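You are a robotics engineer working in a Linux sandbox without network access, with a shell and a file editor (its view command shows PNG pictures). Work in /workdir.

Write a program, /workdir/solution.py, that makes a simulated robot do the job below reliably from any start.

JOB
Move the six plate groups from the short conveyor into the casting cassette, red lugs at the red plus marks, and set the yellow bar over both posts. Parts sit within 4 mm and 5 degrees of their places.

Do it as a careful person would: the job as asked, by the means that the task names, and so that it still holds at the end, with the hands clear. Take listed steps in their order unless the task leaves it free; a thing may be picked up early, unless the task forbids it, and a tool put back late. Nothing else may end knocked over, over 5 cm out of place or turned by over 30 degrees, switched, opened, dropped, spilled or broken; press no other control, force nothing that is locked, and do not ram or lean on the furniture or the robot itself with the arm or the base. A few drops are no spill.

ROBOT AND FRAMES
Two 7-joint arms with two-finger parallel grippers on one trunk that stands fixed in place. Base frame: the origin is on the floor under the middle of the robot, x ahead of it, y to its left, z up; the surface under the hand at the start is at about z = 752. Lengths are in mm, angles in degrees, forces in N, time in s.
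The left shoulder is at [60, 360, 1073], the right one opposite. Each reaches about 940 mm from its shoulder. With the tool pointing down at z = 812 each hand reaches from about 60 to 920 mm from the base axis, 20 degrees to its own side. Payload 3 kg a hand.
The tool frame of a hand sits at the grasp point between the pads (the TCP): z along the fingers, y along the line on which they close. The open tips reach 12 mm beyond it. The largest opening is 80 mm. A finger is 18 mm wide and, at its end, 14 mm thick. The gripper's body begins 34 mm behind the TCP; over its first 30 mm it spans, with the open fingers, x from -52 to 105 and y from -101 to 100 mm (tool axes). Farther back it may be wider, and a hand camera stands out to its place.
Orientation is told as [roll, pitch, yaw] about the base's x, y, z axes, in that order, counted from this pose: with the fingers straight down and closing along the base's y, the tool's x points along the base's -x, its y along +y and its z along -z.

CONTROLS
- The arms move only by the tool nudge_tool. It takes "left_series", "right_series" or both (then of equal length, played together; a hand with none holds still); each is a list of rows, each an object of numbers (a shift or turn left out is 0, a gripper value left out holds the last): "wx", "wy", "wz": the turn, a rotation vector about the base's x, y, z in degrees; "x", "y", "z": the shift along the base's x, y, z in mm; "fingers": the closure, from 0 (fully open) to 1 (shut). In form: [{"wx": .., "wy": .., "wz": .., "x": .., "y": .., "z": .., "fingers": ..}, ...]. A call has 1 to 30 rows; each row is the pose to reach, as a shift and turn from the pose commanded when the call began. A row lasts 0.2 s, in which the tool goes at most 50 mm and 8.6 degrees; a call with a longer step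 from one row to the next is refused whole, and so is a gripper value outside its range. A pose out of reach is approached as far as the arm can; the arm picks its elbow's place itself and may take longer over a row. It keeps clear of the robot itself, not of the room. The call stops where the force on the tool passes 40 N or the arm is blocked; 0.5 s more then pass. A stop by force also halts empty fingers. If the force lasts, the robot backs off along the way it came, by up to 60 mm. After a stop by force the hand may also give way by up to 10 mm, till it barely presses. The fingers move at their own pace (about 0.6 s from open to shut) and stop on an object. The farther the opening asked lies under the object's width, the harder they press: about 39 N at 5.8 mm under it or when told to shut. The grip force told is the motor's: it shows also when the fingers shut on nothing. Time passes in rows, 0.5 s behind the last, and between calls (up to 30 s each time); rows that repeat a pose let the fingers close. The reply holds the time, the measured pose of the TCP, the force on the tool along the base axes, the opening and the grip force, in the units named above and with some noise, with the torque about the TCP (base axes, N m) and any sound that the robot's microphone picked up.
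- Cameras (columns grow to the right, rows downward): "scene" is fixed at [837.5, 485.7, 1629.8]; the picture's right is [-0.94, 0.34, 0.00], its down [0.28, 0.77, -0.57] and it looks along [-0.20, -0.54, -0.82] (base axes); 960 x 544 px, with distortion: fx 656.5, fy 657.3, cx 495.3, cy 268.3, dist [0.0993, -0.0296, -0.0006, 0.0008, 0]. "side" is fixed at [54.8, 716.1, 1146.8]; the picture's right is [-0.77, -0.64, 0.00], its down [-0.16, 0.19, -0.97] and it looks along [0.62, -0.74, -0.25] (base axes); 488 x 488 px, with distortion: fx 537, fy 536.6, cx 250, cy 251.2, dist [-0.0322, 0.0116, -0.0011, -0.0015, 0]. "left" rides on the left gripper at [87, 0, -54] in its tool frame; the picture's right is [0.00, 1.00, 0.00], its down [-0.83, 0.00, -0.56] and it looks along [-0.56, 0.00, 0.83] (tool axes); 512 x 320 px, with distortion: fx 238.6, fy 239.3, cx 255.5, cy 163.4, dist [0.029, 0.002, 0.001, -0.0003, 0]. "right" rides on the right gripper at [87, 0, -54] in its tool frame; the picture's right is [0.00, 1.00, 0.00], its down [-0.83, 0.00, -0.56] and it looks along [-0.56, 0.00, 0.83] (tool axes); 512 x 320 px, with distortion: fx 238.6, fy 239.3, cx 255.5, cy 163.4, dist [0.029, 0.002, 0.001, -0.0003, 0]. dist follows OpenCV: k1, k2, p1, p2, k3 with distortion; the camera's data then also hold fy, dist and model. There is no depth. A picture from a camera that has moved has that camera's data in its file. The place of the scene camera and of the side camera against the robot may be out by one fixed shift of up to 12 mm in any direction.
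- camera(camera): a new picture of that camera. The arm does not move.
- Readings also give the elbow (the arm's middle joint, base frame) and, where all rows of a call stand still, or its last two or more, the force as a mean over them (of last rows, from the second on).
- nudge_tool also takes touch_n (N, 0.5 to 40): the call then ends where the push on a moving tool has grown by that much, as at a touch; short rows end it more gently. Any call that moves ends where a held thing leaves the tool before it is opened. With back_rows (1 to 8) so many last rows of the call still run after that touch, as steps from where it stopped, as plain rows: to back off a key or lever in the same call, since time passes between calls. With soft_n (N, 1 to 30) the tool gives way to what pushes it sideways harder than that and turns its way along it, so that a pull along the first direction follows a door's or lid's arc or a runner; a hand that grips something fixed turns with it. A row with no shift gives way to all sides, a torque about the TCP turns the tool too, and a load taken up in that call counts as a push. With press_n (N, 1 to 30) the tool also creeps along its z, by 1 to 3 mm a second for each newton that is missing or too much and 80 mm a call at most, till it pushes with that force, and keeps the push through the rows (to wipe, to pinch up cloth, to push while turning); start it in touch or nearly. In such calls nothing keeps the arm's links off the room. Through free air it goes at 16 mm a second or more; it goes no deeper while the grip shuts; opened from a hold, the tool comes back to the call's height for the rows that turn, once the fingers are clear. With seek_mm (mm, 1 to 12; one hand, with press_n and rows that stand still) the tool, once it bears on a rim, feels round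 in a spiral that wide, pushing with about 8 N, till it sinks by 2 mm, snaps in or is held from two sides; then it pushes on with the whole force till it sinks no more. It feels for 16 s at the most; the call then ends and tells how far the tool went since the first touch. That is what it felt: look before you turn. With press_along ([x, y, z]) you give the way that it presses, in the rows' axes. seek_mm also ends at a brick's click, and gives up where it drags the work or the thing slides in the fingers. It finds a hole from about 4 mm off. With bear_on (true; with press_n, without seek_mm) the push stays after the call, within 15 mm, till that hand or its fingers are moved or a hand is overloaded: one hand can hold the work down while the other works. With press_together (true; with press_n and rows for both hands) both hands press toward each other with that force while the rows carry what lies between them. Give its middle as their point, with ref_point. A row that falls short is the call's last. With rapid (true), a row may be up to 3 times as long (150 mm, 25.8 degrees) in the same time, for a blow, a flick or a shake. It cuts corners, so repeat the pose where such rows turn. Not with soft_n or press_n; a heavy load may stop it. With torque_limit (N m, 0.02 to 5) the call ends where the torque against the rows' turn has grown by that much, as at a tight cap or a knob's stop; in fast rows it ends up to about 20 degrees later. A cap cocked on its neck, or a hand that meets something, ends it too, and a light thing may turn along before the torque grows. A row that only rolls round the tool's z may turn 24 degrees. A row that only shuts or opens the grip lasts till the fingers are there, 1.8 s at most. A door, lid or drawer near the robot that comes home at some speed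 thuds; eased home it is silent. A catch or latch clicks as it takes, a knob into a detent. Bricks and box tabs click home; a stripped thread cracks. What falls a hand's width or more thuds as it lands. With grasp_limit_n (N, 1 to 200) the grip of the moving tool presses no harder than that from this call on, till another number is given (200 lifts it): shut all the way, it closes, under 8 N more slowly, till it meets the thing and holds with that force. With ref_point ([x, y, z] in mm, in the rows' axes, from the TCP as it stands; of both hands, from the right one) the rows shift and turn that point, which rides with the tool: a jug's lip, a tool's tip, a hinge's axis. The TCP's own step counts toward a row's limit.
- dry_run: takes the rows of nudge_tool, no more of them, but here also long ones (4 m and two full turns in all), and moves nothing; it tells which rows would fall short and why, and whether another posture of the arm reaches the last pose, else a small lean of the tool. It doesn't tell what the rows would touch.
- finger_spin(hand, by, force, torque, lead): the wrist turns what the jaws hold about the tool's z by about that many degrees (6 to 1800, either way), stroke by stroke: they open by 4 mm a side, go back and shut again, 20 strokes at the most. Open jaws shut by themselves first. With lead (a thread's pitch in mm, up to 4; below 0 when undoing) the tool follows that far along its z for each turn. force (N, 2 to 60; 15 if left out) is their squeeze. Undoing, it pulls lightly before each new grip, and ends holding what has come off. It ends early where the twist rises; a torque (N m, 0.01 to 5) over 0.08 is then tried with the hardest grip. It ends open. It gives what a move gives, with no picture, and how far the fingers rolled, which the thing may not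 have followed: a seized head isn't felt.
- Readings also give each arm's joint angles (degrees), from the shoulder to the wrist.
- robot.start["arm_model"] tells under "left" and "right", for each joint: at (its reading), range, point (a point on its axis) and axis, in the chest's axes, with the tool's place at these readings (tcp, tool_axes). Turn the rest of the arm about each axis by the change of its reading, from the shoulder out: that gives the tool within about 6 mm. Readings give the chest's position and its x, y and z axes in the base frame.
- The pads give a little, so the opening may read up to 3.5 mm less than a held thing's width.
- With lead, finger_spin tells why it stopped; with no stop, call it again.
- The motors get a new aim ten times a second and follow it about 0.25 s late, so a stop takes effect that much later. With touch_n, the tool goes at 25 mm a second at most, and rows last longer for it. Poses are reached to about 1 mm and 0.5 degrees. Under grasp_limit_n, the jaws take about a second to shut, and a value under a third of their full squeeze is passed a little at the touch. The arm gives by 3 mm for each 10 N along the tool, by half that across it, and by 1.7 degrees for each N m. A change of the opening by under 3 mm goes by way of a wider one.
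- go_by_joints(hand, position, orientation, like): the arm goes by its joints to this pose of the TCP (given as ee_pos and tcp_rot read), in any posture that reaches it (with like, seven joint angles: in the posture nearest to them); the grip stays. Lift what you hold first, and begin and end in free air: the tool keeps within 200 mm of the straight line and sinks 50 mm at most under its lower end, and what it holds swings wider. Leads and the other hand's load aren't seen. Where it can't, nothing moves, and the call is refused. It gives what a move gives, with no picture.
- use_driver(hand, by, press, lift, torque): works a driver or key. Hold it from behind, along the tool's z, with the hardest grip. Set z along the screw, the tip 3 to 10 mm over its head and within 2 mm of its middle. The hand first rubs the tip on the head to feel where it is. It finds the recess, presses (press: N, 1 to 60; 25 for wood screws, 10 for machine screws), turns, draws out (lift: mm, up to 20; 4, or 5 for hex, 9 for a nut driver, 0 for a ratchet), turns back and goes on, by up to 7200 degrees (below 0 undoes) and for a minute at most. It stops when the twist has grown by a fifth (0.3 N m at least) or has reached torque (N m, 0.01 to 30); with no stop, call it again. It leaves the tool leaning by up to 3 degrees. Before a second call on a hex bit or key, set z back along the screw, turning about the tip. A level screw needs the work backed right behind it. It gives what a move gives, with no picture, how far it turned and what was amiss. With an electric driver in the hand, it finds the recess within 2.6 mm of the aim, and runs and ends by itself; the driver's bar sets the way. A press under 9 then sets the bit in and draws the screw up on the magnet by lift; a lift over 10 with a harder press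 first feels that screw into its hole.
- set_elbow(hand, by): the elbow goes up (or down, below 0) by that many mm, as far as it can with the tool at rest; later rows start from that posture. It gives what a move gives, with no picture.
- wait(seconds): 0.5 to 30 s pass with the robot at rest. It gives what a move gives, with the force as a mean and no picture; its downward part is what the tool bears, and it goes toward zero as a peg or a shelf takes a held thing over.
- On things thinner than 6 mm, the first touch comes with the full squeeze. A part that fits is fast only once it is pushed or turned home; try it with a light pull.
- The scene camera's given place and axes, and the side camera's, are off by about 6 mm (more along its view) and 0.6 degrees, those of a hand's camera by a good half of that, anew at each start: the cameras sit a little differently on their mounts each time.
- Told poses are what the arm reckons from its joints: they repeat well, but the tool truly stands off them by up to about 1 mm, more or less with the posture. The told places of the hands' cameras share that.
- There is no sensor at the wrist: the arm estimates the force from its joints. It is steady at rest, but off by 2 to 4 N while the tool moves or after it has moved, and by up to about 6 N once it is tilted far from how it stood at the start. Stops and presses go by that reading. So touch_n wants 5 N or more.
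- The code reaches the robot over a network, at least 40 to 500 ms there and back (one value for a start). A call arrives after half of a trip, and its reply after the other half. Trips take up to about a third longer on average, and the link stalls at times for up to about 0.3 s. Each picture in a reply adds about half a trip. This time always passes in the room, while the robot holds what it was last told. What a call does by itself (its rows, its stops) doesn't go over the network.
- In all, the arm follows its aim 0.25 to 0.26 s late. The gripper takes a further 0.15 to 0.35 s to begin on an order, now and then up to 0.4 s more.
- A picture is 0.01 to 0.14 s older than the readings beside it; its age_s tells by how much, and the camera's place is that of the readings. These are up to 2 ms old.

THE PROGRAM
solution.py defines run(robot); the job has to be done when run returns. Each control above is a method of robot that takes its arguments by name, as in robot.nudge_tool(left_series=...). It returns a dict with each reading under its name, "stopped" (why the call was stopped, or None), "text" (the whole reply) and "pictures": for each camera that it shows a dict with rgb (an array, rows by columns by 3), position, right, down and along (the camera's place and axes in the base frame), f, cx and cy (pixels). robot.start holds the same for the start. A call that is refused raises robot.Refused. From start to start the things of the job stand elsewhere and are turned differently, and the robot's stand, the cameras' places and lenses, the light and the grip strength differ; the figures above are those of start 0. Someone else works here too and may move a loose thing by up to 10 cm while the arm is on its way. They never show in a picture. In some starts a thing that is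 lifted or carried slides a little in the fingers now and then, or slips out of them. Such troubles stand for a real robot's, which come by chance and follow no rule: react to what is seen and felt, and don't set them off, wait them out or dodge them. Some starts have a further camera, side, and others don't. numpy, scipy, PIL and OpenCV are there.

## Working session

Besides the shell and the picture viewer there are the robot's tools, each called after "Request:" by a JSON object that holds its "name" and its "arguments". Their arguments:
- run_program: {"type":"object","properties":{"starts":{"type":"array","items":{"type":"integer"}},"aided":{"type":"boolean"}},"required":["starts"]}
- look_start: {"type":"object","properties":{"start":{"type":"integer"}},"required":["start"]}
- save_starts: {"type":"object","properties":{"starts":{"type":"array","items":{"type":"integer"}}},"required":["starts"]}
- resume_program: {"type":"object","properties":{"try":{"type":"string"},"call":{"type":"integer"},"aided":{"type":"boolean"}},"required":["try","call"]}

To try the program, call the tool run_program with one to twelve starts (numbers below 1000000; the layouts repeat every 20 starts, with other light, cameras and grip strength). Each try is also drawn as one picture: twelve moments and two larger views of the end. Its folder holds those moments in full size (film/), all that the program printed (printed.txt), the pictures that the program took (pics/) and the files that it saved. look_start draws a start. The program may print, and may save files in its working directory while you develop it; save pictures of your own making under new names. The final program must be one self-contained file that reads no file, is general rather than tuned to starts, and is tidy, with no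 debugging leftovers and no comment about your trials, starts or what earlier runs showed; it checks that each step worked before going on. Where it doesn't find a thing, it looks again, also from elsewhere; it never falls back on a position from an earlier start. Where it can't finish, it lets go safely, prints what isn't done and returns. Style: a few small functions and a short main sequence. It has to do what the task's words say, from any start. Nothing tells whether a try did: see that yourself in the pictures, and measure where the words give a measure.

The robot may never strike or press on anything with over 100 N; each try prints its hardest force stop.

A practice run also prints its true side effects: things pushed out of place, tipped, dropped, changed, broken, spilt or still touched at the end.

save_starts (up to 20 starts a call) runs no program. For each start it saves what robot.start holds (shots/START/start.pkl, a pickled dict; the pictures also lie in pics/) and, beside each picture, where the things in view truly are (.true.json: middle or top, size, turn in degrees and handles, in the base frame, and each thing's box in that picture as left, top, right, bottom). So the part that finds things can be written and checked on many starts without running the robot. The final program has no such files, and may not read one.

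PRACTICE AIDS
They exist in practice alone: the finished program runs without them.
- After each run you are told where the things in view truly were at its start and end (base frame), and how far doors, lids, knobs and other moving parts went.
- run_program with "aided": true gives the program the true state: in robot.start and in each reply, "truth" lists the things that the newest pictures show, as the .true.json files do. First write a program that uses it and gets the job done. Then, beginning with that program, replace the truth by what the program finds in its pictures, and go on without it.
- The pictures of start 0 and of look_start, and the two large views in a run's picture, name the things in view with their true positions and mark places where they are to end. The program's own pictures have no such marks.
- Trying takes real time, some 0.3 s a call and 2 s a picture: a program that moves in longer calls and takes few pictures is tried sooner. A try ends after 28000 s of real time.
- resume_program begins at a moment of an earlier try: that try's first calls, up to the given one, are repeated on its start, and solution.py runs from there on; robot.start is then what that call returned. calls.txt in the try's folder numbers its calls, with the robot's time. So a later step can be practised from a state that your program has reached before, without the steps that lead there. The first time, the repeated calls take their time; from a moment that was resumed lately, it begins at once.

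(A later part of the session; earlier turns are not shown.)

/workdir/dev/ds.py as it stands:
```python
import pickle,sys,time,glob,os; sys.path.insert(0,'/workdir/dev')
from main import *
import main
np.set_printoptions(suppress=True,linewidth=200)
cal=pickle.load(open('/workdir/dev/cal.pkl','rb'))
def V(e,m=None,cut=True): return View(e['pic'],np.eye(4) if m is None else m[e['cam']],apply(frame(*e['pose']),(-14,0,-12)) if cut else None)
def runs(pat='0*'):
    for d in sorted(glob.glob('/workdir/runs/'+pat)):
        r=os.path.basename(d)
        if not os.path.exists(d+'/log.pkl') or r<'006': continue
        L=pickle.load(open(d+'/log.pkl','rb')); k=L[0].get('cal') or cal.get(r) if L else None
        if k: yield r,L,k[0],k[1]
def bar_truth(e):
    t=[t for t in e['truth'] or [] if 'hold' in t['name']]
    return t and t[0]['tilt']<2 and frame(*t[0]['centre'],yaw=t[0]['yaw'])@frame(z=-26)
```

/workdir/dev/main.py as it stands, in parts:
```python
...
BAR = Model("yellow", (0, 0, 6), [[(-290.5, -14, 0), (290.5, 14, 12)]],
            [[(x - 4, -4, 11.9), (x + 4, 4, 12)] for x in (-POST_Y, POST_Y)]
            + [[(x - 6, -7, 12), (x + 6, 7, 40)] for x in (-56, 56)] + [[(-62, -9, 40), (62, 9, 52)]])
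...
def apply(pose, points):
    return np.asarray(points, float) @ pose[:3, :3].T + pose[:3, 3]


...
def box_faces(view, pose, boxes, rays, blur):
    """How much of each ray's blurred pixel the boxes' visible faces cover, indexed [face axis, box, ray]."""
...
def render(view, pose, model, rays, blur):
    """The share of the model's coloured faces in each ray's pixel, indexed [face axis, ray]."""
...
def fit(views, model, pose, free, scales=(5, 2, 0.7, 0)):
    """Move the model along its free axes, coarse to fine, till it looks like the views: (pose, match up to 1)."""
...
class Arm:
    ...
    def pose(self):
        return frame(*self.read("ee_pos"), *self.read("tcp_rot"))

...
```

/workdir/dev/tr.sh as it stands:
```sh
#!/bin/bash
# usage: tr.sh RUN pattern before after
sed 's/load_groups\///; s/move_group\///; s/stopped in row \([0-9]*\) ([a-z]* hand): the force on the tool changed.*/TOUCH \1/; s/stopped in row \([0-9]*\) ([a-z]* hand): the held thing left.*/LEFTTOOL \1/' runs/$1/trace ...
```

Request:
{"name": "run_program", "arguments": {"starts": [5,11,13,14,15,16,17,18], "aided": true}}

```text
start 5: the program ran to its end; ended at 559 s after 195 calls; force stops 0; side effects: none; picture: runs/012_start5/film.png
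truly, at the start (base frame, mm): red-tipped plate group middle [615.0, 200.0, 873.0], turned 0.0 degrees; red-tipped plate group middle [615.0, 100.0, 873.0], turned 0.0 degrees; red-tipped plate group middle [615.0, 0.0, 873.0], turned 0.0 degrees; red-tipped plate group middle [615.0, -100.0, 873.0], turned -4.0 degrees; red-tipped plate group middle [615.0, -200.0, 873.0], turned 0.0 degrees; red-tipped plate group middle [615.0, -300.0, 873.0], turned 0.0 degrees; hold-down bar middle [287.0, 15.0, 766.0], turned -93.0 degrees; leaflet middle [831.0, -50.0, 1073.0], turned -90.0 degrees; cell link middle [425.0, 445.0, 751.0], turned 0.0 degrees; cell link middle [425.0, 495.0, 751.0], turned 0.0 degrees; motorcycle battery cover middle [545.0, 545.0, 753.0], turned -90.0 degrees
truly, at the end (base frame, mm): red-tipped plate group middle [425.0, 150.0, 827.0], turned 0.0 degrees; red-tipped plate group middle [426.0, 70.0, 827.0], turned 180.0 degrees; red-tipped plate group middle [425.0, -10.0, 827.0], turned 0.0 degrees; red-tipped plate group middle [426.0, -90.0, 827.0], turned -180.0 degrees; red-tipped plate group middle [425.0, -171.0, 827.0], turned 0.0 degrees; red-tipped plate group middle [426.0, -250.0, 827.0], turned -180.0 degrees; hold-down bar middle [425.0, -50.0, 914.0], turned -90.0 degrees; push-in vent plug middle [330.0, 583.0, 758.0], turned -90.0 degrees; cell link middle [425.0, 495.0, 751.0], turned 0.0 degrees; cell link middle [425.0, 545.0, 751.0], turned 0.0 degrees; blue lead middle [440.0, -572.0, 749.0]; cell link middle [425.0, 445.0, 751.0], turned 0.0 degrees; cell link middle [425.0, 595.0, 751.0], turned 0.0 degrees; red lead middle [430.0, -627.0, 749.0]; cell link middle [425.0, 645.0, 751.0], turned 0.0 degrees
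Done: six groups sit in the cassette and the bar lies over both posts.
cpu 55 pictures 50

start 11: the program ran to its end; ended at 560 s after 212 calls; force stops 0; side effects: none; picture: runs/012_start11/film.png
truly, at the start (base frame, mm): red-tipped plate group middle [615.0, 150.0, 873.0], turned 0.0 degrees; red-tipped plate group middle [615.0, 50.0, 873.0], turned 0.0 degrees; red-tipped plate group middle [611.0, -48.0, 873.0], turned 1.0 degrees; red-tipped plate group middle [615.0, -150.0, 873.0], turned 0.0 degrees; red-tipped plate group middle [615.0, -250.0, 873.0], turned 0.0 degrees; red-tipped plate group middle [615.0, -350.0, 873.0], turned 0.0 degrees; hold-down bar middle [288.0, -110.0, 766.0], turned -90.0 degrees; leaflet middle [825.0, -98.0, 1073.0], turned -89.0 degrees; red connector middle [295.0, -675.0, 756.0], turned 0.0 degrees; blue connector middle [305.0, -620.0, 756.0], turned 0.0 degrees; red lead middle [430.0, -677.0, 749.0]; blue lead middle [440.0, -622.0, 749.0]; red connector middle [565.0, -675.0, 756.0], turned 180.0 degrees; blue connector middle [575.0, -620.0, 756.0], turned 180.0 degrees; cell link middle [425.0, 395.0, 751.0], turned 0.0 degrees
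truly, at the end (base frame, mm): red-tipped plate group middle [424.0, 101.0, 827.0], turned 0.0 degrees; red-tipped plate group middle [426.0, 21.0, 827.0], turned 180.0 degrees; red-tipped plate group middle [426.0, -59.0, 827.0], turned 0.0 degrees; red-tipped plate group middle [425.0, -140.0, 827.0], turned -180.0 degrees; red-tipped plate group middle [425.0, -219.0, 827.0], turned 0.0 degrees; red-tipped plate group middle [424.0, -300.0, 827.0], turned 180.0 degrees; hold-down bar middle [425.0, -99.0, 914.0], turned -90.0 degrees; push-in vent plug middle [330.0, 532.0, 758.0], turned -90.0 degrees; cell link middle [425.0, 545.0, 751.0], turned 0.0 degrees; cell link middle [425.0, 495.0, 751.0], turned 0.0 degrees; cell link middle [425.0, 595.0, 751.0], turned 0.0 degrees; cell link middle [425.0, 445.0, 751.0], turned 0.0 degrees; blue connector middle [305.0, -620.0, 756.0], turned 0.0 degrees; blue lead middle [440.0, -622.0, 749.0]; cell link middle [425.0, 395.0, 751.0], turned 0.0 degrees
Looking again: the right hand was stopped: stopped in row 9 (right hand): the held thing left the tool; the commanded pose is now the measured one
Done: six groups sit in the cassette and the bar lies over both posts.
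cpu 65 pictures 55

start 13: the program ran to its end; ended at 518 s after 174 calls; force stops 0; side effects: none; picture: runs/012_start13/film.png
truly, at the start (base frame, mm): red-tipped plate group middle [665.0, 250.0, 873.0], turned 0.0 degrees; red-tipped plate group middle [665.0, 150.0, 873.0], turned 0.0 degrees; red-tipped plate group middle [665.0, 50.0, 873.0], turned 0.0 degrees; red-tipped plate group middle [665.0, -50.0, 873.0], turned 0.0 degrees; red-tipped plate group middle [665.0, -150.0, 873.0], turned 0.0 degrees; red-tipped plate group middle [665.0, -250.0, 873.0], turned 0.0 degrees; hold-down bar middle [332.0, 2.0, 766.0], turned -91.0 degrees; red connector middle [345.0, -575.0, 756.0], turned 0.0 degrees; blue connector middle [355.0, -520.0, 756.0], turned 0.0 degrees; red lead middle [480.0, -577.0, 749.0]; blue lead middle [490.0, -522.0, 749.0]; red connector middle [615.0, -575.0, 756.0], turned 180.0 degrees; cell link middle [475.0, 495.0, 751.0], turned 0.0 degrees; leaflet middle [876.0, 0.0, 1073.0], turned -90.0 degrees; blue connector middle [625.0, -520.0, 756.0], turned 180.0 degrees; cell link middle [475.0, 545.0, 751.0], turned 0.0 degrees
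truly, at the end (base frame, mm): red-tipped plate group middle [476.0, 200.0, 827.0], turned 0.0 degrees; red-tipped plate group middle [475.0, 120.0, 827.0], turned -180.0 degrees; red-tipped plate group middle [474.0, 40.0, 827.0], turned 0.0 degrees; red-tipped plate group middle [474.0, -40.0, 827.0], turned -180.0 degrees; red-tipped plate group middle [476.0, -119.0, 827.0], turned 0.0 degrees; red-tipped plate group middle [476.0, -200.0, 827.0], turned 180.0 degrees; hold-down bar middle [474.0, -1.0, 914.0], turned -90.0 degrees; blue connector middle [355.0, -520.0, 756.0], turned 0.0 degrees; red connector middle [345.0, -575.0, 756.0], turned 0.0 degrees; push-in vent plug middle [380.0, 632.0, 758.0], turned -90.0 degrees; cell link middle [475.0, 495.0, 751.0], turned 0.0 degrees; cell link middle [475.0, 545.0, 751.0], turned 0.0 degrees; blue lead middle [490.0, -522.0, 749.0]; red lead middle [480.0, -577.0, 749.0]; cell link middle [475.0, 595.0, 751.0], turned 0.0 degrees
Done: six groups sit in the cassette and the bar lies over both posts.
cpu 49 pictures 44

start 14: the program ran to its end; ended at 473 s after 177 calls; force stops 0; side effects: none; picture: runs/012_start14/film.png
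truly, at the start (base frame, mm): red-tipped plate group middle [765.0, 98.0, 873.0], turned 1.0 degrees; red-tipped plate group middle [765.0, 0.0, 873.0], turned 0.0 degrees; red-tipped plate group middle [765.0, -100.0, 873.0], turned 0.0 degrees; red-tipped plate group middle [765.0, -200.0, 873.0], turned 0.0 degrees; red-tipped plate group middle [768.0, -303.0, 873.0], turned 0.0 degrees; red-tipped plate group middle [765.0, -400.0, 873.0], turned 0.0 degrees; hold-down bar middle [447.0, -226.0, 766.0], turned -89.0 degrees; push-in vent plug middle [480.0, 483.0, 758.0], turned -90.0 degrees; cell link middle [575.0, 545.0, 751.0], turned 0.0 degrees; motorcycle battery case middle [615.0, 720.0, 797.0], turned -90.0 degrees; cell link middle [575.0, 495.0, 751.0], turned 0.0 degrees
truly, at the end (base frame, mm): red-tipped plate group middle [574.0, 50.0, 827.0], turned 0.0 degrees; red-tipped plate group middle [576.0, -30.0, 827.0], turned -180.0 degrees; red-tipped plate group middle [576.0, -110.0, 827.0], turned 0.0 degrees; red-tipped plate group middle [575.0, -190.0, 827.0], turned -180.0 degrees; red-tipped plate group middle [575.0, -271.0, 827.0], turned 0.0 degrees; red-tipped plate group middle [575.0, -350.0, 827.0], turned 180.0 degrees; hold-down bar middle [576.0, -150.0, 914.0], turned -90.0 degrees; push-in vent plug middle [480.0, 483.0, 758.0], turned -90.0 degrees
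Done: six groups sit in the cassette and the bar lies over both posts.
cpu 53 pictures 45

start 15: the program ran to its end; ended at 834 s after 317 calls; force stops 0; side effects: none; picture: runs/012_start15/film.png
truly, at the start (base frame, mm): red-tipped plate group middle [615.0, 150.0, 873.0], turned 0.0 degrees; red-tipped plate group middle [615.0, 50.0, 873.0], turned 0.0 degrees; red-tipped plate group middle [615.0, -50.0, 873.0], turned 0.0 degrees; red-tipped plate group middle [615.0, -150.0, 873.0], turned 0.0 degrees; red-tipped plate group middle [615.0, -250.0, 873.0], turned 0.0 degrees; red-tipped plate group middle [615.0, -350.0, 873.0], turned 0.0 degrees; hold-down bar middle [270.0, -97.0, 766.0], turned -91.0 degrees; leaflet middle [828.0, -102.0, 1073.0], turned -91.0 degrees
truly, at the end (base frame, mm): red-tipped plate group middle [426.0, 100.0, 827.0], turned 0.0 degrees; red-tipped plate group middle [425.0, 20.0, 827.0], turned 180.0 degrees; red-tipped plate group middle [425.0, -60.0, 827.0], turned 0.0 degrees; red-tipped plate group middle [425.0, -141.0, 827.0], turned 180.0 degrees; red-tipped plate group middle [425.0, -220.0, 827.0], turned 0.0 degrees; red-tipped plate group middle [425.0, -300.0, 827.0], turned 180.0 degrees; hold-down bar middle [425.0, -100.0, 914.0], turned -90.0 degrees; push-in vent plug middle [330.0, 533.0, 758.0], turned -90.0 degrees; cell link middle [425.0, 495.0, 751.0], turned 0.0 degrees; cell link middle [425.0, 545.0, 751.0], turned 0.0 degrees; cell link middle [425.0, 445.0, 751.0], turned 0.0 degrees; cell link middle [425.0, 595.0, 751.0], turned 0.0 degrees; blue connector middle [305.0, -620.0, 756.0], turned 0.0 degrees; blue lead middle [440.0, -622.0, 749.0];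 cell link middle [425.0, 395.0, 751.0], turned 0.0 degrees
Not done: the groups were loaded, but the bar is not seen over them on both posts.
cpu 75 pictures 82

start 16: the program ran to its end; ended at 718 s after 245 calls; force stops 0; side effects: none; picture: runs/012_start16/film.png
truly, at the start (base frame, mm): red-tipped plate group middle [765.0, 250.0, 873.0], turned 0.0 degrees; red-tipped plate group middle [765.0, 150.0, 873.0], turned 0.0 degrees; red-tipped plate group middle [765.0, 50.0, 873.0], turned 0.0 degrees; red-tipped plate group middle [765.0, -50.0, 873.0], turned 0.0 degrees; red-tipped plate group middle [765.0, -150.0, 873.0], turned 0.0 degrees; red-tipped plate group middle [765.0, -250.0, 873.0], turned 0.0 degrees; hold-down bar middle [435.0, 44.0, 766.0], turned -93.0 degrees; cell link middle [575.0, 495.0, 751.0], turned 0.0 degrees
truly, at the end (base frame, mm): red-tipped plate group middle [576.0, 201.0, 827.0], turned 0.0 degrees; red-tipped plate group middle [575.0, 121.0, 827.0], turned -180.0 degrees; red-tipped plate group middle [577.0, 40.0, 827.0], turned 0.0 degrees; red-tipped plate group middle [574.0, -39.0, 827.0], turned -180.0 degrees; red-tipped plate group middle [575.0, -119.0, 827.0], turned 0.0 degrees; red-tipped plate group middle [576.0, -200.0, 827.0], turned -180.0 degrees; hold-down bar middle [575.0, 0.0, 914.0], turned -90.0 degrees; blue connector middle [455.0, -520.0, 756.0], turned 0.0 degrees; red connector middle [445.0, -575.0, 756.0], turned 0.0 degrees; push-in vent plug middle [480.0, 632.0, 758.0], turned -90.0 degrees
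Looking again: the bar is not to be seen
Looking again: the bar is not to be seen
Looking again: the bar is not to be seen
Looking again: the bar is not to be seen
Looking again: the bar is not to be seen
Looking again: the bar is not to be seen
Looking again: the bar is not to be seen
Not done: the groups were loaded, but the bar is not seen over them on both posts.
cpu 76 pictures 69

start 17: the program ran to its end; ended at 494 s after 177 calls; force stops 0; side effects: none; picture: runs/012_start17/film.png
truly, at the start (base frame, mm): red-tipped plate group middle [762.0, 250.0, 873.0], turned -3.0 degrees; red-tipped plate group middle [765.0, 150.0, 873.0], turned 0.0 degrees; red-tipped plate group middle [765.0, 50.0, 873.0], turned 0.0 degrees; red-tipped plate group middle [779.0, -50.0, 873.0], turned -3.0 degrees; red-tipped plate group middle [765.0, -150.0, 873.0], turned 0.0 degrees; red-tipped plate group middle [765.0, -250.0, 873.0], turned 0.0 degrees; hold-down bar middle [438.0, -110.0, 766.0], turned -90.0 degrees; leaflet middle [976.0, 0.0, 1073.0], turned -90.0 degrees; blue connector middle [725.0, -520.0, 756.0], turned 180.0 degrees; blue lead middle [590.0, -522.0, 749.0]
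truly, at the end (base frame, mm): red-tipped plate group middle [574.0, 201.0, 827.0], turned 0.0 degrees; red-tipped plate group middle [577.0, 121.0, 827.0], turned -180.0 degrees; red-tipped plate group middle [574.0, 41.0, 827.0], turned 0.0 degrees; red-tipped plate group middle [576.0, -39.0, 827.0], turned 180.0 degrees; red-tipped plate group middle [574.0, -120.0, 827.0], turned 0.0 degrees; red-tipped plate group middle [576.0, -200.0, 827.0], turned -180.0 degrees; hold-down bar middle [575.0, 0.0, 914.0], turned -90.0 degrees; blue connector middle [455.0, -520.0, 756.0], turned 0.0 degrees; red connector middle [445.0, -575.0, 756.0], turned 0.0 degrees; push-in vent plug middle [480.0, 632.0, 758.0], turned -90.0 degrees
Done: six groups sit in the cassette and the bar lies over both posts.
cpu 51 pictures 45

start 18: the program ran to its end; ended at 659 s after 199 calls; force stops 1, the hardest at 40 N; side effects: none; picture: runs/012_start18/film.png
truly, at the start (base frame, mm): red-tipped plate group middle [715.0, 250.0, 873.0], turned 0.0 degrees; red-tipped plate group middle [715.0, 150.0, 873.0], turned 0.0 degrees; red-tipped plate group middle [715.0, 50.0, 873.0], turned 0.0 degrees; red-tipped plate group middle [717.0, -49.0, 873.0], turned 3.0 degrees; red-tipped plate group middle [715.0, -150.0, 873.0], turned 0.0 degrees; red-tipped plate group middle [715.0, -250.0, 873.0], turned 0.0 degrees; hold-down bar middle [380.0, 88.0, 766.0], turned -87.0 degrees; leaflet middle [922.0, -7.0, 1073.0], turned -88.0 degrees; cell link middle [525.0, 495.0, 751.0], turned 0.0 degrees; cell link middle [525.0, 545.0, 751.0], turned 0.0 degrees
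truly, at the end (base frame, mm): red-tipped plate group middle [526.0, 200.0, 827.0], turned 0.0 degrees; red-tipped plate group middle [524.0, 119.0, 827.0], turned 180.0 degrees; red-tipped plate group middle [525.0, 40.0, 827.0], turned 0.0 degrees; red-tipped plate group middle [525.0, -41.0, 827.0], turned 180.0 degrees; red-tipped plate group middle [525.0, -121.0, 827.0], turned 0.0 degrees; red-tipped plate group middle [525.0, -201.0, 827.0], turned -180.0 degrees; hold-down bar middle [524.0, -1.0, 914.0], turned -90.0 degrees; blue connector middle [405.0, -520.0, 756.0], turned 0.0 degrees; red connector middle [395.0, -575.0, 756.0], turned 0.0 degrees; push-in vent plug middle [430.0, 632.0, 758.0], turned -90.0 degrees; cell link middle [525.0, 495.0, 751.0], turned 0.0 degrees; cell link middle [525.0, 545.0, 751.0], turned 0.0 degrees
Looking again: the right hand was stopped: stopped in row 8 (right hand): the held thing left the tool; the commanded pose is now the measured one
Looking again: a group is no longer in the hand
Done: six groups sit in the cassette and the bar lies over both posts.
cpu 112 pictures 52
```

```bash
cd /workdir; for s in 15 16; do echo == $s; grep -h 'lies_on\|find_bar' runs/012_start$s/trace.txt | cut -c1-170 | sed 's/set_bar\///' | sed -n '4,16p'; done; grep -h 'lies_on' runs/012_start{5,11,13,14,17,18}/trace.txt | awk '$4>0.3' | cut -c1-170; grep -h 'picture.*set_bar$' runs/012_start1[56]/trace.txt | awk '{printf "%s ",$4}'
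```

```text
== 15
   fit lies_on_posts/fit yellow 0.06 centre [421.8, -99.8, 932.4] [-0.1, -1.6, 90.4] moved [1.3, 2.8, 18.5, -0.1, -1.6, 0.7]
   fit find_bar/fit yellow 0.91 centre [256.2, -93.8, 766.2] [0.3, 0.0, 89.3] moved [-1.5, 0.5, 0.3, 0.3, 0.0, 1.3]
   fit find_bar/fit yellow 0.91 centre [256.2, -93.8, 766.2] [0.3, 0.0, 89.3] moved [18.4, 5.2, -74.7, 0.3, 0.0, 1.3]
   fit find_bar/fit yellow 0.87 centre [257.3, -93.3, 776.0] [0.0, 2.0, 89.5] moved [33.7, 12.6, -145.8, 0.0, 2.0, 1.5]
   fit lies_on_posts/fit yellow 0.75 centre [424.8, -100.6, 914.0] [0.2, -1.8, 89.7] moved [0.6, -0.1, 0.1, 0.2, -1.8, -0.0]
   fit find_bar/fit yellow 0.73 centre [424.9, -97.1, 915.3] [0.2, -3.0, 89.8] moved [-75.4, 11.9, 149.5, 0.2, -3.0, -0.2]
   fit find_bar/fit yellow 0.75 centre [424.9, -100.3, 913.4] [0.2, -2.1, 89.7] moved [9.0, 7.9, 72.6, 0.2, -2.1, -0.3]
   fit find_bar/fit yellow 0.75 centre [424.9, -100.6, 913.4] [0.2, -2.2, 89.7] moved [4.8, -0.1, -8.5, 0.2, -2.2, -0.3]
   fit lies_on_posts/fit yellow 0.74 centre [426.1, -99.4, 912.4] [-0.7, -1.5, 90.1] moved [1.6, -1.7, -1.5, -0.7, -1.5, 0.4]
   fit find_bar/fit yellow 0.74 centre [426.4, -99.5, 910.8] [-0.5, -2.7, 90.4] moved [10.1, 30.0, 145.0, -0.5, -2.7, 0.4]
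   fit find_bar/fit yellow 0.74 centre [426.2, -99.4, 912.2] [-0.7, -1.6, 90.1] moved [9.7, 14.2, 71.4, -0.7, -1.6, 0.1]
   fit find_bar/fit yellow 0.74 centre [426.1, -99.4, 912.3] [-0.7, -1.5, 90.1] moved [9.7, -1.8, -9.5, -0.7, -1.5, 0.1]
   fit lies_on_posts/fit yellow 0.72 centre [425.1, -100.2, 912.5] [-0.1, -1.4, 89.7] moved [0.8, -0.5, -1.3, -0.1, -1.4, -0.1]
== 16
   fit lies_on_posts/fit yellow 0.07 centre [573.5, -4.3, 923.8] [-0.8, 0.3, 88.9] moved [-4.3, 1.6, 9.6, -0.8, 0.3, -1.1]
   fit find_bar/fit yellow 0.81 centre [406.7, 45.1, 764.6] [-1.2, -0.5, 90.3] moved [17.4, 0.3, -1.6, -1.2, -0.5, 0.3]
   fit find_bar/fit yellow 0.81 centre [406.8, 45.1, 765.9] [-1.2, -0.2, 90.3] moved [21.3, 8.2, -75.2, -1.2, -0.2, 0.3]
   fit find_bar/fit yellow 0.64 centre [411.0, 34.2, 811.7] [-1.9, 1.2, 90.4] moved [33.6, 8.8, -110.4, -1.9, 1.2, 2.4]
   fit lies_on_posts/fit yellow 0.55 centre [575.6, -2.0, 918.2] [0.2, -1.8, 90.1] moved [-1.1, -0.0, 4.1, 0.2, -1.8, 0.2]
   fit find_bar/fit yellow 0.43 centre [576.7, 11.1, 896.9] [-1.1, -10.3, 90.8] moved [-68.1, 10.4, 131.2, -1.1, -10.3, 0.8]
   fit find_bar/fit yellow 0.55 centre [575.7, -2.5, 915.0] [0.1, -2.7, 90.2] moved [6.9, 7.8, 73.8, 0.1, -2.7, 0.2]
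   fit find_bar/fit yellow 0.56 centre [575.7, -2.2, 915.2] [0.1, -2.5, 90.2] moved [-8.9, -0.2, -6.9, 0.1, -2.5, 0.2]
   fit lies_on_posts/fit yellow 0.50 centre [576.3, -3.1, 913.8] [1.0, -2.7, 90.4] moved [-1.7, -0.3, -0.3, 1.0, -2.7, 0.4]
   fit find_bar/fit yellow 0.49 centre [582.6, 13.8, 880.0] [0.7, -20.4, 94.5] moved [14.9, 25.9, 115.4, 0.7, -20.4, 4.5]
   fit find_bar/fit yellow 0.50 centre [577.7, -4.3, 905.8] [1.8, -7.0, 91.3] moved [-21.1, 14.7, 64.8, 1.8, -7.0, 1.3]
   fit find_bar/fit yellow 0.51 centre [576.1, -3.5, 914.6] [1.1, -2.8, 90.5] moved [6.0, -4.0, -7.5, 1.1, -2.8, 0.5]
   fit lies_on_posts/fit yellow 0.54 centre [575.9, -3.0, 914.9] [-0.2, -2.1, 90.2] moved [-1.9, -0.5, 0.8, -0.2, -2.1, 0.2]
   fit set_bar/lies_on_posts/fit yellow 0.78 centre [425.2, -49.5, 921.0] [0.1, 0.5, 90.1] moved [0.1, -0.1, 6.9, 0.1, 0.5, -0.1]
   fit set_bar/lies_on_posts/fit yellow 0.79 centre [425.4, -51.3, 917.5] [0.0, -0.4, 90.2] moved [-1.2, -0.4, 3.4, 0.0, -0.4, -0.0]
   fit set_bar/lies_on_posts/fit yellow 0.77 centre [425.5, -99.3, 916.8] [-0.2, -0.8, 90.0] moved [0.7, -0.8, 2.7, -0.2, -0.8, 0.2]
   fit set_bar/lies_on_posts/fit yellow 0.82 centre [472.7, -1.1, 917.0] [0.1, -0.3, 89.9] moved [-0.6, 1.5, 3.0, 0.1, -0.3, -0.0]
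   fit set_bar/lies_on_posts/fit yellow 0.92 centre [576.5, -150.6, 916.1] [-0.3, -0.5, 90.0] moved [-0.2, -1.3, 2.2, -0.3, -0.5, 0.1]
   fit set_bar/lies_on_posts/fit yellow 0.86 centre [574.8, -1.1, 913.5] [0.3, -1.1, 90.3] moved [-1.1, -0.3, -0.6, 0.3, -1.1, 0.1]
   fit set_bar/lies_on_posts/fit yellow 0.94 centre [523.5, -2.1, 916.2] [-0.5, 0.1, 89.8] moved [-1.2, 0.7, 2.2, -0.5, 0.1, -0.0]
40 41 42 43 46 47 48 49 52 53 54 55 58 59 60 61 64 65 66 67 70 71 72 73 76 77 78 79 41 42 43 44 45 46 47 48 49 50 51 52 53 54 55 56 57 58 59 60 61 62 63 64 65 66 67 68 
```

```bash
cd /workdir; dev/tr.sh 012_start18 'stopped|LEFTTOOL|move_group.*TOUCH' 3 9 | cut -c1-175 | head -60; echo; dev/tr.sh 012_start11 'move_group.*TOUCH' 1 12 | cut -c1-175
```

```text
330.5 #101 pick_group right n4 [715.2, -151.1, 919.2] [-0.1, -0.1, -0.3] F [-1.2, -1.1, -0.8] gap 38.1 36.0  
      truth ('red-', (715.0, -151.0, 873.0), 0.0, 0)
   route [[192, -150, 117, 0], [85, -150, 117, 0], [65, -135, 57, 20], [0, -120, 57, 20], [0, -120, 57, 20], [0, -120, 57, 0]]
333.2 #102 move_group right n16 [715.5, -150.6, 990.5] [-0.3, -0.1, -0.4] F [-1.8, 1.3, -1.8] gap 0.0 27.5 LEFTTOOL 8
      truth ('red-', (713.0, -152.0, 873.0), 0.0, 0)
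334.9 #103  right n3 [715.5, -150.7, 990.5] [-0.3, -0.1, -0.4] F [-2.1, 0.3, -0.6] gap 0.0 28.2  
337.1 #104  right n6 [715.2, -150.6, 1052.3] [-0.3, -0.1, -0.3] F [-2.4, 0.2, -0.8] gap 0.0 28.0  
340.8 #105 load_groups right n14 [559.3, -201.0, 1171.2] [0.1, 8.0, -0.3] F [-1.8, 0.9, 0.9] gap 0.0 28.2  
340.8 #106 picture 26 load_groups
344.9 #107 load_groups right n12 [488.5, -190.6, 1282.6] [-0.1, 9.7, -0.3] F [-0.5, 0.4, 0.5] gap 0.0 28.3  
344.9 #108 picture 27 load_groups
350.0 #109 load_groups right n17 [399.8, -520.0, 1180.0] [0.0, 0.3, -0.2] F [-0.8, 0.8, -0.2] gap 0.0 28.2  
354.3 #110 load_groups left n17 [559.7, 199.3, 1171.8] [0.0, 7.9, -0.2] F [1.5, -0.8, 0.2] gap 51.9 0.1  
--
   fit set_bar/grip_bar/confirm_bar/fit yellow 0.92 centre [355.8, 88.5, 768.8] [0.0, 0.0, -90.4] moved [-1.1, -0.3, 0.0, 0.0, 0.0, 0.0]
607.6 #181 set_bar/grip_bar left n9 [355.7, 88.7, 816.3] [-0.1, 0.2, -90.6] F [1.7, -1.9, 0.9] gap 44.0 0.1  
610.3 #182 set_bar/grip_bar left n9 [356.1, 88.8, 786.7] [0.1, -0.3, -90.2] F [1.4, -0.6, -0.6] gap 44.0 0.0  
612.1 #183 set_bar/grip_bar left n4 [355.8, 88.9, 786.9] [0.1, -0.3, -90.2] F [0.7, -0.8, -0.9] gap 17.8 35.7 stopped in row 1 (left hand): the force on the tool passed its li
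618.0 #184 set_bar left n25 [524.6, -0.4, 971.7] [0.1, -0.4, -90.2] F [1.4, 0.3, -4.5] gap 17.8 36.3  
      truth ('hold', (524.0, -2.0, 951.0), -90.0, 0)
618.0 #185 picture 47 set_bar/thread_bar
      truth ('hold', (524.0, -1.0, 951.0), -90.0, 0)
   fit set_bar/thread_bar/fit yellow 0.94 centre [524.5, -1.4, 951.2] [0.1, -0.4, -90.2] moved [0.9, -0.2, -2.5, 0.0, 0.0, 0.0]
620.7 #186 set_bar/thread_bar left n4 [524.4, -0.7, 970.1] [0.2, 0.1, -90.2] F [1.2, 0.5, -4.6] gap 17.8 36.4  
      truth ('hold', (524.0, -1.0, 949.0), -90.0, 0)
623.8 #187 set_bar/thread_bar left n13 [524.9, -0.5, 935.0] [-0.3, 0.0, -90.1] F [-0.4, 3.0, -1.6] gap 17.8 36.1 TOUCH 11
      truth ('hold', (524.0, -1.0, 914.0), -90.0, 1)
```

```bash
cd /workdir; dev/tr.sh 012_start18 'group_in_hand/fit red 0.[0-8]' 7 16 | cut -c1-175 | head -50; grep '#183' runs/012_start18/trace.txt | cut -c100-400; python - <<'E'
import pickle,cv2,numpy as np
ims=[]
for r,ix in (('012_start15',(46,47,48,49)),('012_start16',(41,42,43,44))):
    L=pickle.load(open(f'runs/{r}/log.pkl','rb'))
    for i in ix: ims.append(L[i]['pic']['rgb'][:230,:,::-1])
cv2.imwrite('dbg/m.png',np.vstack([np.hstack(ims[k:k+2]) for k in range(0,8,2)]))
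E
```

```text
      truth ('red-', (610.0, 151.0, 945.0), -1.0, 0)
188.0 #54 move_group left n30 [530.0, 119.3, 931.3] [0.0, -0.1, -21.0] F [1.1, 0.4, -11.2] gap 38.1 35.4  
      truth ('red-', (530.0, 119.0, 886.0), -20.0, 0)
194.6 #55 move_group left n28 [525.2, 119.0, 931.3] [-0.2, 0.0, -179.9] F [1.4, 0.7, -11.0] gap 38.1 35.6  
      truth ('red-', (524.0, 120.0, 886.0), -180.0, 1)
194.6 #56 picture 17 seat_group/group_in_hand
      truth ('red-', (524.0, 120.0, 885.0), 180.0, 1)
   fit seat_group/group_in_hand/fit red 0.88 centre [523.2, 119.3, 886.0] [-0.2, -1.4, 179.7] moved [3.9, -0.2, 1.2, -0.0, -1.4, -0.4]
197.4 #57 seat_group left n4 [525.3, 119.2, 930.8] [-0.2, 0.0, 179.6] F [1.9, 0.8, -10.5] gap 38.1 35.7  
      truth ('red-', (524.0, 120.0, 885.0), -180.0, 1)
201.3 #58 seat_group left n15 [525.0, 118.9, 872.8] [0.1, 0.2, 179.6] F [2.6, 0.4, -8.1] gap 38.1 35.3  
      truth ('red-', (524.0, 119.0, 828.0), 180.0, 0)
203.5 #59 seat_group left n4 [524.8, 118.8, 871.8] [0.2, 0.2, 179.6] F [2.7, 0.6, 1.4] gap 51.9 0.0  
      truth ('red-', (524.0, 119.0, 827.0), 180.0, 0)
206.1 #60 seat_group left n8 [525.1, 119.5, 1002.0] [0.2, 0.2, 179.6] F [1.1, -0.3, 1.3] gap 51.9 0.1  
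206.1 #61 picture 18 seat_group
   fit seat_group/sits_in/fit red 0.97 centre [524.4, 118.3, 826.1] [0.0, 0.0, 179.4] moved [0.5, 0.8, -1.4, 0.0, 0.0, -0.4]
213.8 #62 pick_group left n30 [399.8, 519.8, 1180.2] [0.0, 0.1, -0.2] F [2.1, 1.0, 0.1] gap 51.9 0.0  
215.3 #63 pick_group left n2 [399.8, 519.7, 1180.3] [0.0, 0.1, -0.2] F [2.5, 0.9, -0.1] gap 51.9 0.0  
217.4 #64 pick_group right n4 [399.7, -519.7, 1179.7] [0.4, -0.2, 0.1] F [-0.8, 0.8, -0.1] gap 60.1 0.1  
222.8 #65 pick_group right n22 [670.2, -52.2, 1002.6] [-0.2, 0.2, 1.9] F [-2.4, -0.6, -0.3] gap 60.1 0.1  
222.8 #66 picture 19 pick_group
   fit pick_group/measure_group/measure_group/fit red 0.98 centre [719.3, -48.2, 874.9] [0.4, -2.4, 3.0] moved [7.8, 2.9, -1.1, 0.4, -2.4, 1.1]
   fit pick_group/measure_group/measure_group/best_fit/fit blue 0.83 centre [717.2, -48.8, 873.5] [-0.0, -0.6, 3.0] moved [1.5, 0.0, 0.5, 0.0, -0.6, -0.0]
--
      truth ('red-', (609.0, -48.0, 944.0), 3.0, 1)
242.8 #71 move_group right n30 [525.1, -41.3, 930.9] [-0.2, -0.1, 22.7] F [-0.6, -1.1, -13.6] gap 38.1 36.2  
      truth ('red-', (526.0, -42.0, 884.0), 23.0, 0)
248.9 #72 move_group right n26 [524.6, -41.0, 931.4] [0.0, -0.3, 179.3] F [-0.4, 0.9, -11.2] gap 38.1 35.9  
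      truth ('red-', (525.0, -41.0, 885.0), 179.0, 0)
248.9 #73 picture 20 seat_group/group_in_hand
      truth ('red-', (525.0, -41.0, 885.0), 180.0, 0)
   fit seat_group/group_in_hand/fit red 0.89 centre [523.9, -41.4, 885.2] [-0.0, -0.5, 179.5] moved [0.7, 0.4, 0.3, -0.0, -0.2, 0.2]
251.5 #74 seat_group right n4 [524.5, -40.5, 931.0] [0.1, 0.1, -179.7] F [-1.0, 0.6, -11.3] gap 38.1 35.9  
      truth ('red-', (525.0, -41.0, 884.0), -180.0, 0)
255.6 #75 seat_group right n15 [524.4, -40.8, 874.1] [-0.1, -0.2, 179.9] F [-0.2, 0.4, -3.1] gap 38.1 35.4  
      truth ('red-', (524.0, -41.0, 828.0), 180.0, 0)
258.0 #76 seat_group right n4 [524.4, -41.0, 874.2] [-0.1, -0.2, 179.9] F [-1.1, 0.7, -0.4] gap 51.9 0.2  
      truth ('red-', (525.0, -41.0, 827.0), 180.0, 0)
260.6 #77 seat_group right n8 [523.8, -41.1, 999.2] [-0.1, 0.0, 179.4] F [-1.1, -0.2, -0.3] gap 51.9 0.0  
260.6 #78 picture 21 seat_group
   fit seat_group/sits_in/fit red 0.98 centre [524.4, -41.2, 826.2] [0.0, 0.0, 179.6] moved [-0.2, 0.3, -1.3, 0.0, 0.0, -0.1]
263.6 #79 pick_group right n4 [523.8, -41.1, 999.1] [-0.1, 0.0, 179.4] F [-2.6, -0.5, -0.1] gap 60.1 0.1  
270.6 #80 pick_group right n30 [666.9, -250.2, 1003.5] [0.0, 0.1, 2.3] F [-2.5, -0.4, -1.7] gap 60.1 0.1  
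271.9 #81 pick_group right n2 [666.9, -250.2, 1003.5] [0.0, 0.1, 2.3] F [-2.7, 0.0, -1.3] gap 60.1 0.0  
271.9 #82 picture 22 pick_group
   fit pick_group/measure_group/measure_group/fit red 0.98 centre [717.5, -249.9, 873.9] [0.2, -2.0, -0.2] moved [8.1, -1.1, -2.1, 0.2, -2.0, -2.1]
   fit pick_group/measure_group/measure_group/best_fit/fit blue 0.82 centre [715.6, -250.1, 872.7] [0.0, -0.4, -0.2] moved [1.0, 0.0, 0.3, -0.0, -0.4, -0.0]
   fit pick_group/measure_group/measure_group/best_fit/fit blue 0.02 centre [634.2, -249.8, 869.4] [0.0, 4.2, 179.8] moved [-10.6, 0.0, -2.8, -0.0, 4.2, -0.0]
--
 17.8 35.7 stopped in row 1 (left hand): the force on the tool passed its limit at 40 N (the readings are from  
```

View /workdir/dbg/m.png

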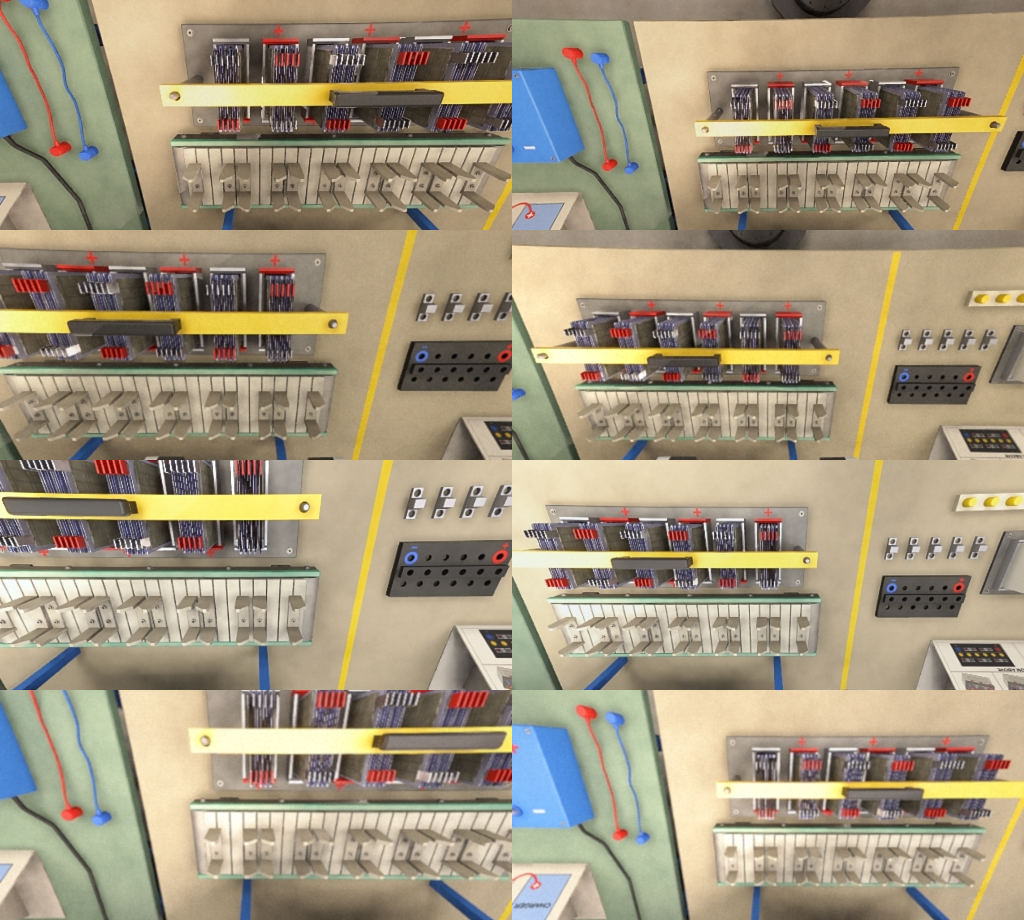

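```bash
cd /workdir/dev; cat > t23.py <<'E'
from ds import *
import main
def comp(var):
  def comparison(view, pose, model, scale):
    low, high = np.min(model.shown, (0, 1)), np.max(model.shown, (0, 1))
    margin = (2 * scale + 4) * np.ones(3)
    near = np.flatnonzero(box_faces(view, pose, [[low - margin, high + margin]], view.rays, 0.5).sum((0, 1)) > 0.5)
    if len(near) < 100: return None
    near = np.random.default_rng(0).permutation(near)[:1500 if scale else 6000]
    rays = view.rays[near]
    blur = scale * view.focal[0] / norm(apply(pose, (low + high) / 2) - view.pose[:3, 3])
    ch=view.chroma[model.colour]
    if var=='clip': ch=np.minimum(ch,80)
    seen = ndimage.gaussian_filter(ch, blur).ravel()[near]
    by_faces = scale < 1
    trust = 1 - 0.8 * (scale < 1) * render(view, pose, model, rays, 1.5)[Y]
    seen = (seen - seen.mean()) / (seen.std() + 1e-3) * trust
    along=rays@(inv(view.pose)@pose)[:3,0]/norm(rays,axis=1)
    deg={'p2':2,'p4':4}.get(var,0)
    glare=np.polynomial.chebyshev.chebvander((along-along.min())/np.ptp(along)*2-1,deg).T[1:]
    def misfit(moved):
        faces = render(view, moved, model, rays, np.hypot(blur, 1))
        shades = np.transpose(np.vstack([faces if by_faces else faces.sum(0), glare*faces.sum(0), np.ones(len(rays))]) * trust)
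        return seen - shades @ np.linalg.lstsq(shades, seen, rcond=1e-3)[0]
    return misfit
  return comparison
n=0
for r,L,c,m in runs('01[12]*'):
    k=0
    for i,e in enumerate(L):
        tags=[x['tag'] for x in L[i:i+4]]
        if e['tag'] in('set_bar','make_room') and tags==[e['tag']]*4 and (L[i-1]['tag']!=e['tag'] or r=='012_start16' and i in(45,49)):
            es=L[i:i+4]; T=[b for x in es if (b:=bar_truth(x)) is not None and len(np.shape(b))==2]
            if not T: continue
            T=T[0]; seated=T[2,3]>850
            if not seated and e['tag']=='set_bar' : continue
            k+=1
            if k>3: continue
            n+=1
            if n%2!=int(sys.argv[1]): continue
            views=[V(x,m) for x in es]; out=[]
            for var in ('now','clip','p2','p4'):
                main.comparison=comp(var)
                p,s=fit(views,BAR,T,range(6),scales=(2,0))
                err=[apply(inv(T)@p,(x,0,0))-(x,0,0) for x in (-270,270)]
                out.append(f"{s:.2f} xy{abs(np.array(err)[:,:2]).max():4.1f} z{err[0][2]:5.1f}{err[1][2]:5.1f} |")
            print('seat' if seated else 'tabl',r[2:],i,*out)
E
for k in 0 1; do OMP_NUM_THREADS=1 python t23.py $k > /tmp/o$k.txt 2>&1 & done; wait; cat /tmp/o[01].txt | sort | sed 's/_start/_/'
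```

```text
seat 1_12 44 0.89 xy 1.8 z  4.4 -0.4 | 0.91 xy 1.0 z  9.1  1.9 | 0.93 xy 2.2 z  2.7  0.9 | 0.94 xy 2.2 z  2.6  0.5 |
seat 1_2 50 0.95 xy 2.2 z  1.6  2.8 | 0.88 xy 2.2 z  6.2  7.0 | 0.95 xy 2.2 z  1.8  2.8 | 0.95 xy 2.2 z  1.9  2.8 |
seat 1_4 40 0.93 xy 1.4 z  3.3  3.4 | 0.87 xy 1.0 z  8.5  9.3 | 0.94 xy 1.5 z  2.8  3.9 | 0.94 xy 1.5 z  2.9  3.2 |
seat 1_9 50 0.75 xy 1.3 z  5.6 -0.7 | 0.83 xy 1.2 z  6.5  2.1 | 0.90 xy 1.1 z  2.7  2.8 | 0.92 xy 1.1 z  2.4  2.5 |
seat 2_11 51 0.77 xy 0.6 z  7.1 -2.6 | 0.80 xy 0.4 z  9.5  1.1 | 0.86 xy 0.8 z  5.6  2.6 | 0.88 xy 0.8 z  4.9  2.8 |
seat 2_13 40 0.82 xy 1.7 z  4.8  0.9 | 0.85 xy 1.7 z 11.6  4.4 | 0.93 xy 1.8 z  2.2  3.8 | 0.94 xy 1.8 z  2.6  3.2 |
seat 2_14 41 0.92 xy 0.9 z  4.7 -0.6 | 0.87 xy 0.6 z  9.6  6.8 | 0.94 xy 1.0 z  3.7  0.5 | 0.94 xy 1.0 z  4.2  0.7 |
seat 2_15 40 0.75 xy 1.6 z  9.2 -9.6 | 0.77 xy 1.7 z 16.3 -3.4 | 0.90 xy 1.5 z  6.7 -7.6 | 0.92 xy 1.3 z  6.6 -7.9 |
seat 2_15 46 0.74 xy 0.9 z  5.5 -8.6 | 0.79 xy 0.9 z  8.6 -0.0 | 0.91 xy 1.0 z  1.0 -1.1 | 0.92 xy 1.1 z  0.8 -1.2 |
seat 2_16 41 0.55 xy 1.6 z 13.0 -9.6 | 0.59 xy 1.7 z 18.2-11.8 | 0.86 xy 1.1 z  6.1  2.5 | 0.89 xy 1.2 z  6.1 -1.0 |
seat 2_16 45 0.51 xy 3.7 z 14.4-18.0 | 0.56 xy 2.8 z 18.0-15.7 | 0.87 xy 2.8 z  4.5 -6.0 | 0.91 xy 2.1 z  4.0 -1.0 |
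seat 2_17 41 0.86 xy 1.8 z  4.8 -5.6 | 0.87 xy 2.2 z 10.1 -0.7 | 0.93 xy 1.7 z  2.0 -1.6 | 0.94 xy 1.5 z  1.5 -0.9 |
seat 2_18 48 0.94 xy 1.4 z  2.2  2.1 | 0.89 xy 1.4 z  4.3  5.9 | 0.94 xy 1.3 z  1.8  2.5 | 0.94 xy 1.3 z  1.8  2.4 |
seat 2_5 40 0.78 xy 0.8 z  5.1  9.2 | 0.83 xy 0.9 z  9.0 11.2 | 0.86 xy 0.7 z  3.8 11.5 | 0.87 xy 0.7 z  3.4 11.0 |
seat 2_5 46 0.79 xy 1.5 z  6.1  0.8 | 0.86 xy 1.5 z  8.7  2.9 | 0.87 xy 1.0 z  3.1  3.7 | 0.90 xy 1.2 z  2.7  2.8 |
tabl 1_11 10 0.78 xy 2.3 z  2.0 -2.8 | 0.80 xy 2.2 z  4.4  1.5 | 0.84 xy 2.8 z  0.3  0.5 | 0.87 xy 1.7 z  0.6  4.5 |
tabl 1_12 10 0.96 xy 3.2 z  0.8 -1.0 | 0.89 xy 2.8 z  3.1  2.1 | 0.97 xy 3.2 z  0.8 -1.3 | 0.97 xy 3.2 z  0.7 -1.1 |
tabl 1_2 10 0.94 xy 1.5 z  0.8  2.7 | 0.86 xy 1.6 z  3.3  6.9 | 0.94 xy 1.6 z  1.0  2.1 | 0.95 xy 1.6 z  1.5  2.4 |
tabl 1_4 10 0.96 xy 1.3 z  2.2  2.1 | 0.85 xy 2.6 z  5.5  9.7 | 0.96 xy 1.3 z  2.9  1.5 | 0.97 xy 1.3 z  2.2  1.5 |
tabl 1_9 10 0.96 xy 0.7 z  2.5  1.8 | 0.89 xy 1.2 z  3.5  8.5 | 0.97 xy 0.7 z  2.0  2.3 | 0.97 xy 0.7 z  2.0  2.4 |
tabl 2_11 10 0.80 xy 2.1 z  2.5 -1.8 | 0.81 xy 2.7 z  4.0  3.2 | 0.85 xy 2.6 z  0.8  1.3 | 0.88 xy 2.0 z  0.4  5.1 |
tabl 2_13 10 0.96 xy 3.0 z  1.3  1.7 | 0.90 xy 3.3 z  3.5  7.5 | 0.97 xy 3.0 z  1.1  2.2 | 0.97 xy 3.0 z  1.2  2.8 |
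tabl 2_14 10 0.95 xy 2.3 z  1.3  1.6 | 0.86 xy 2.3 z  4.8  5.1 | 0.95 xy 2.3 z  1.3  1.6 | 0.95 xy 2.3 z  1.2  1.8 |
tabl 2_15 10 0.89 xy 4.0 z  0.6 -0.1 | 0.85 xy 2.2 z  2.7 12.5 | 0.94 xy 3.4 z -0.2  6.4 | 0.94 xy 3.3 z -0.3  7.6 |
tabl 2_16 10 0.71 xy 2.1 z  2.5 -3.9 | 0.76 xy 2.7 z  5.1  2.2 | 0.89 xy 2.4 z  2.7 26.8 | 0.90 xy 2.3 z  1.9 15.2 |
tabl 2_17 10 0.96 xy 4.1 z  1.8  1.3 | 0.87 xy 4.2 z  5.5 10.5 | 0.97 xy 4.1 z  1.7  0.5 | 0.97 xy 4.1 z  1.8  1.1 |
tabl 2_18 10 0.97 xy 2.5 z  0.2  2.9 | 0.91 xy 2.4 z  4.5  7.2 | 0.98 xy 2.5 z  0.2  2.5 | 0.98 xy 2.5 z  0.3  2.6 |
tabl 2_5 10 0.95 xy 2.3 z  1.8  3.1 | 0.87 xy 2.3 z  3.6 14.8 | 0.96 xy 2.3 z  1.2  4.1 | 0.96 xy 2.3 z  1.2  3.6 |
```

```bash
cd /workdir; dev/tr.sh 012_start18 '.' | grep -v '^   fit pick\|^   group\|sits_in' | awk '/^354.3 #110/{f=1} f' | grep -n 'seat_group/group_in_hand/fit\|^[0-9.]* #[0-9]*  [lr]' | head; dev/tr.sh 012_start18 '^[0-9.]* #[0-9]*  (right|left) n3' 9 3 | cut -c1-175 | tail -14
```

```text
19:   fit seat_group/group_in_hand/fit red 0.75 centre [525.7, 40.7, 886.6] [-0.1, -1.0, -0.0] moved [2.7, 0.9, 1.9, -0.0, -1.3, 0.1]
24:419.9 #126  left n3 [525.7, 39.0, 904.9] [-0.2, -0.1, -0.1] F [1.8, 0.4, 0.2] gap 0.0 27.4  
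26:422.7 #127  left n9 [525.1, 38.9, 1051.2] [-0.2, -0.1, -0.1] F [2.9, -0.4, 0.9] gap 0.0 27.0  
50:   fit seat_group/group_in_hand/fit red 0.83 centre [523.9, -120.7, 884.0] [-0.1, -0.1, -1.0] moved [0.3, 0.1, -0.1, -0.1, -0.3, -0.3]
75:   fit seat_group/group_in_hand/fit red 0.94 centre [525.1, 199.9, 884.5] [-0.0, -0.5, -0.9] moved [0.4, 0.4, 0.3, -0.0, -0.4, -0.3]
--
      truth ('red-', (525.0, 40.0, 886.0), 19.0, 0)
413.1 #122 move_group left n9 [524.9, 39.8, 931.2] [-0.1, 0.3, -0.1] F [3.6, -1.9, -11.7] gap 38.1 35.2  
      truth ('red-', (525.0, 40.0, 886.0), 0.0, 0)
413.1 #123 picture 31 seat_group/group_in_hand
   fit seat_group/group_in_hand/fit red 0.75 centre [525.7, 40.7, 886.6] [-0.1, -1.0, -0.0] moved [2.7, 0.9, 1.9, -0.0, -1.3, 0.1]
415.8 #124 seat_group left n4 [525.5, 38.7, 930.1] [-0.3, -0.1, -0.6] F [3.2, -1.7, -10.5] gap 38.1 36.6  
      truth ('red-', (526.0, 39.0, 885.0), 0.0, 0)
418.4 #125 seat_group left n15 [525.6, 39.3, 905.4] [-0.2, -0.1, -0.1] F [1.6, 0.2, 0.4] gap 37.8 0.0 TOUCH 8
      truth ('red-', (525.0, 40.0, 828.0), 0.0, 1)
419.9 #126  left n3 [525.7, 39.0, 904.9] [-0.2, -0.1, -0.1] F [1.8, 0.4, 0.2] gap 0.0 27.4  
      truth ('red-', (525.0, 40.0, 827.0), 0.0, 0)
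422.7 #127  left n9 [525.1, 38.9, 1051.2] [-0.2, -0.1, -0.1] F [2.9, -0.4, 0.9] gap 0.0 27.0  
426.5 #128 load_groups left n14 [595.2, 209.0, 1172.7] [0.2, 7.9, -0.3] F [1.0, 1.0, 1.6] gap 0.0 27.7  
```

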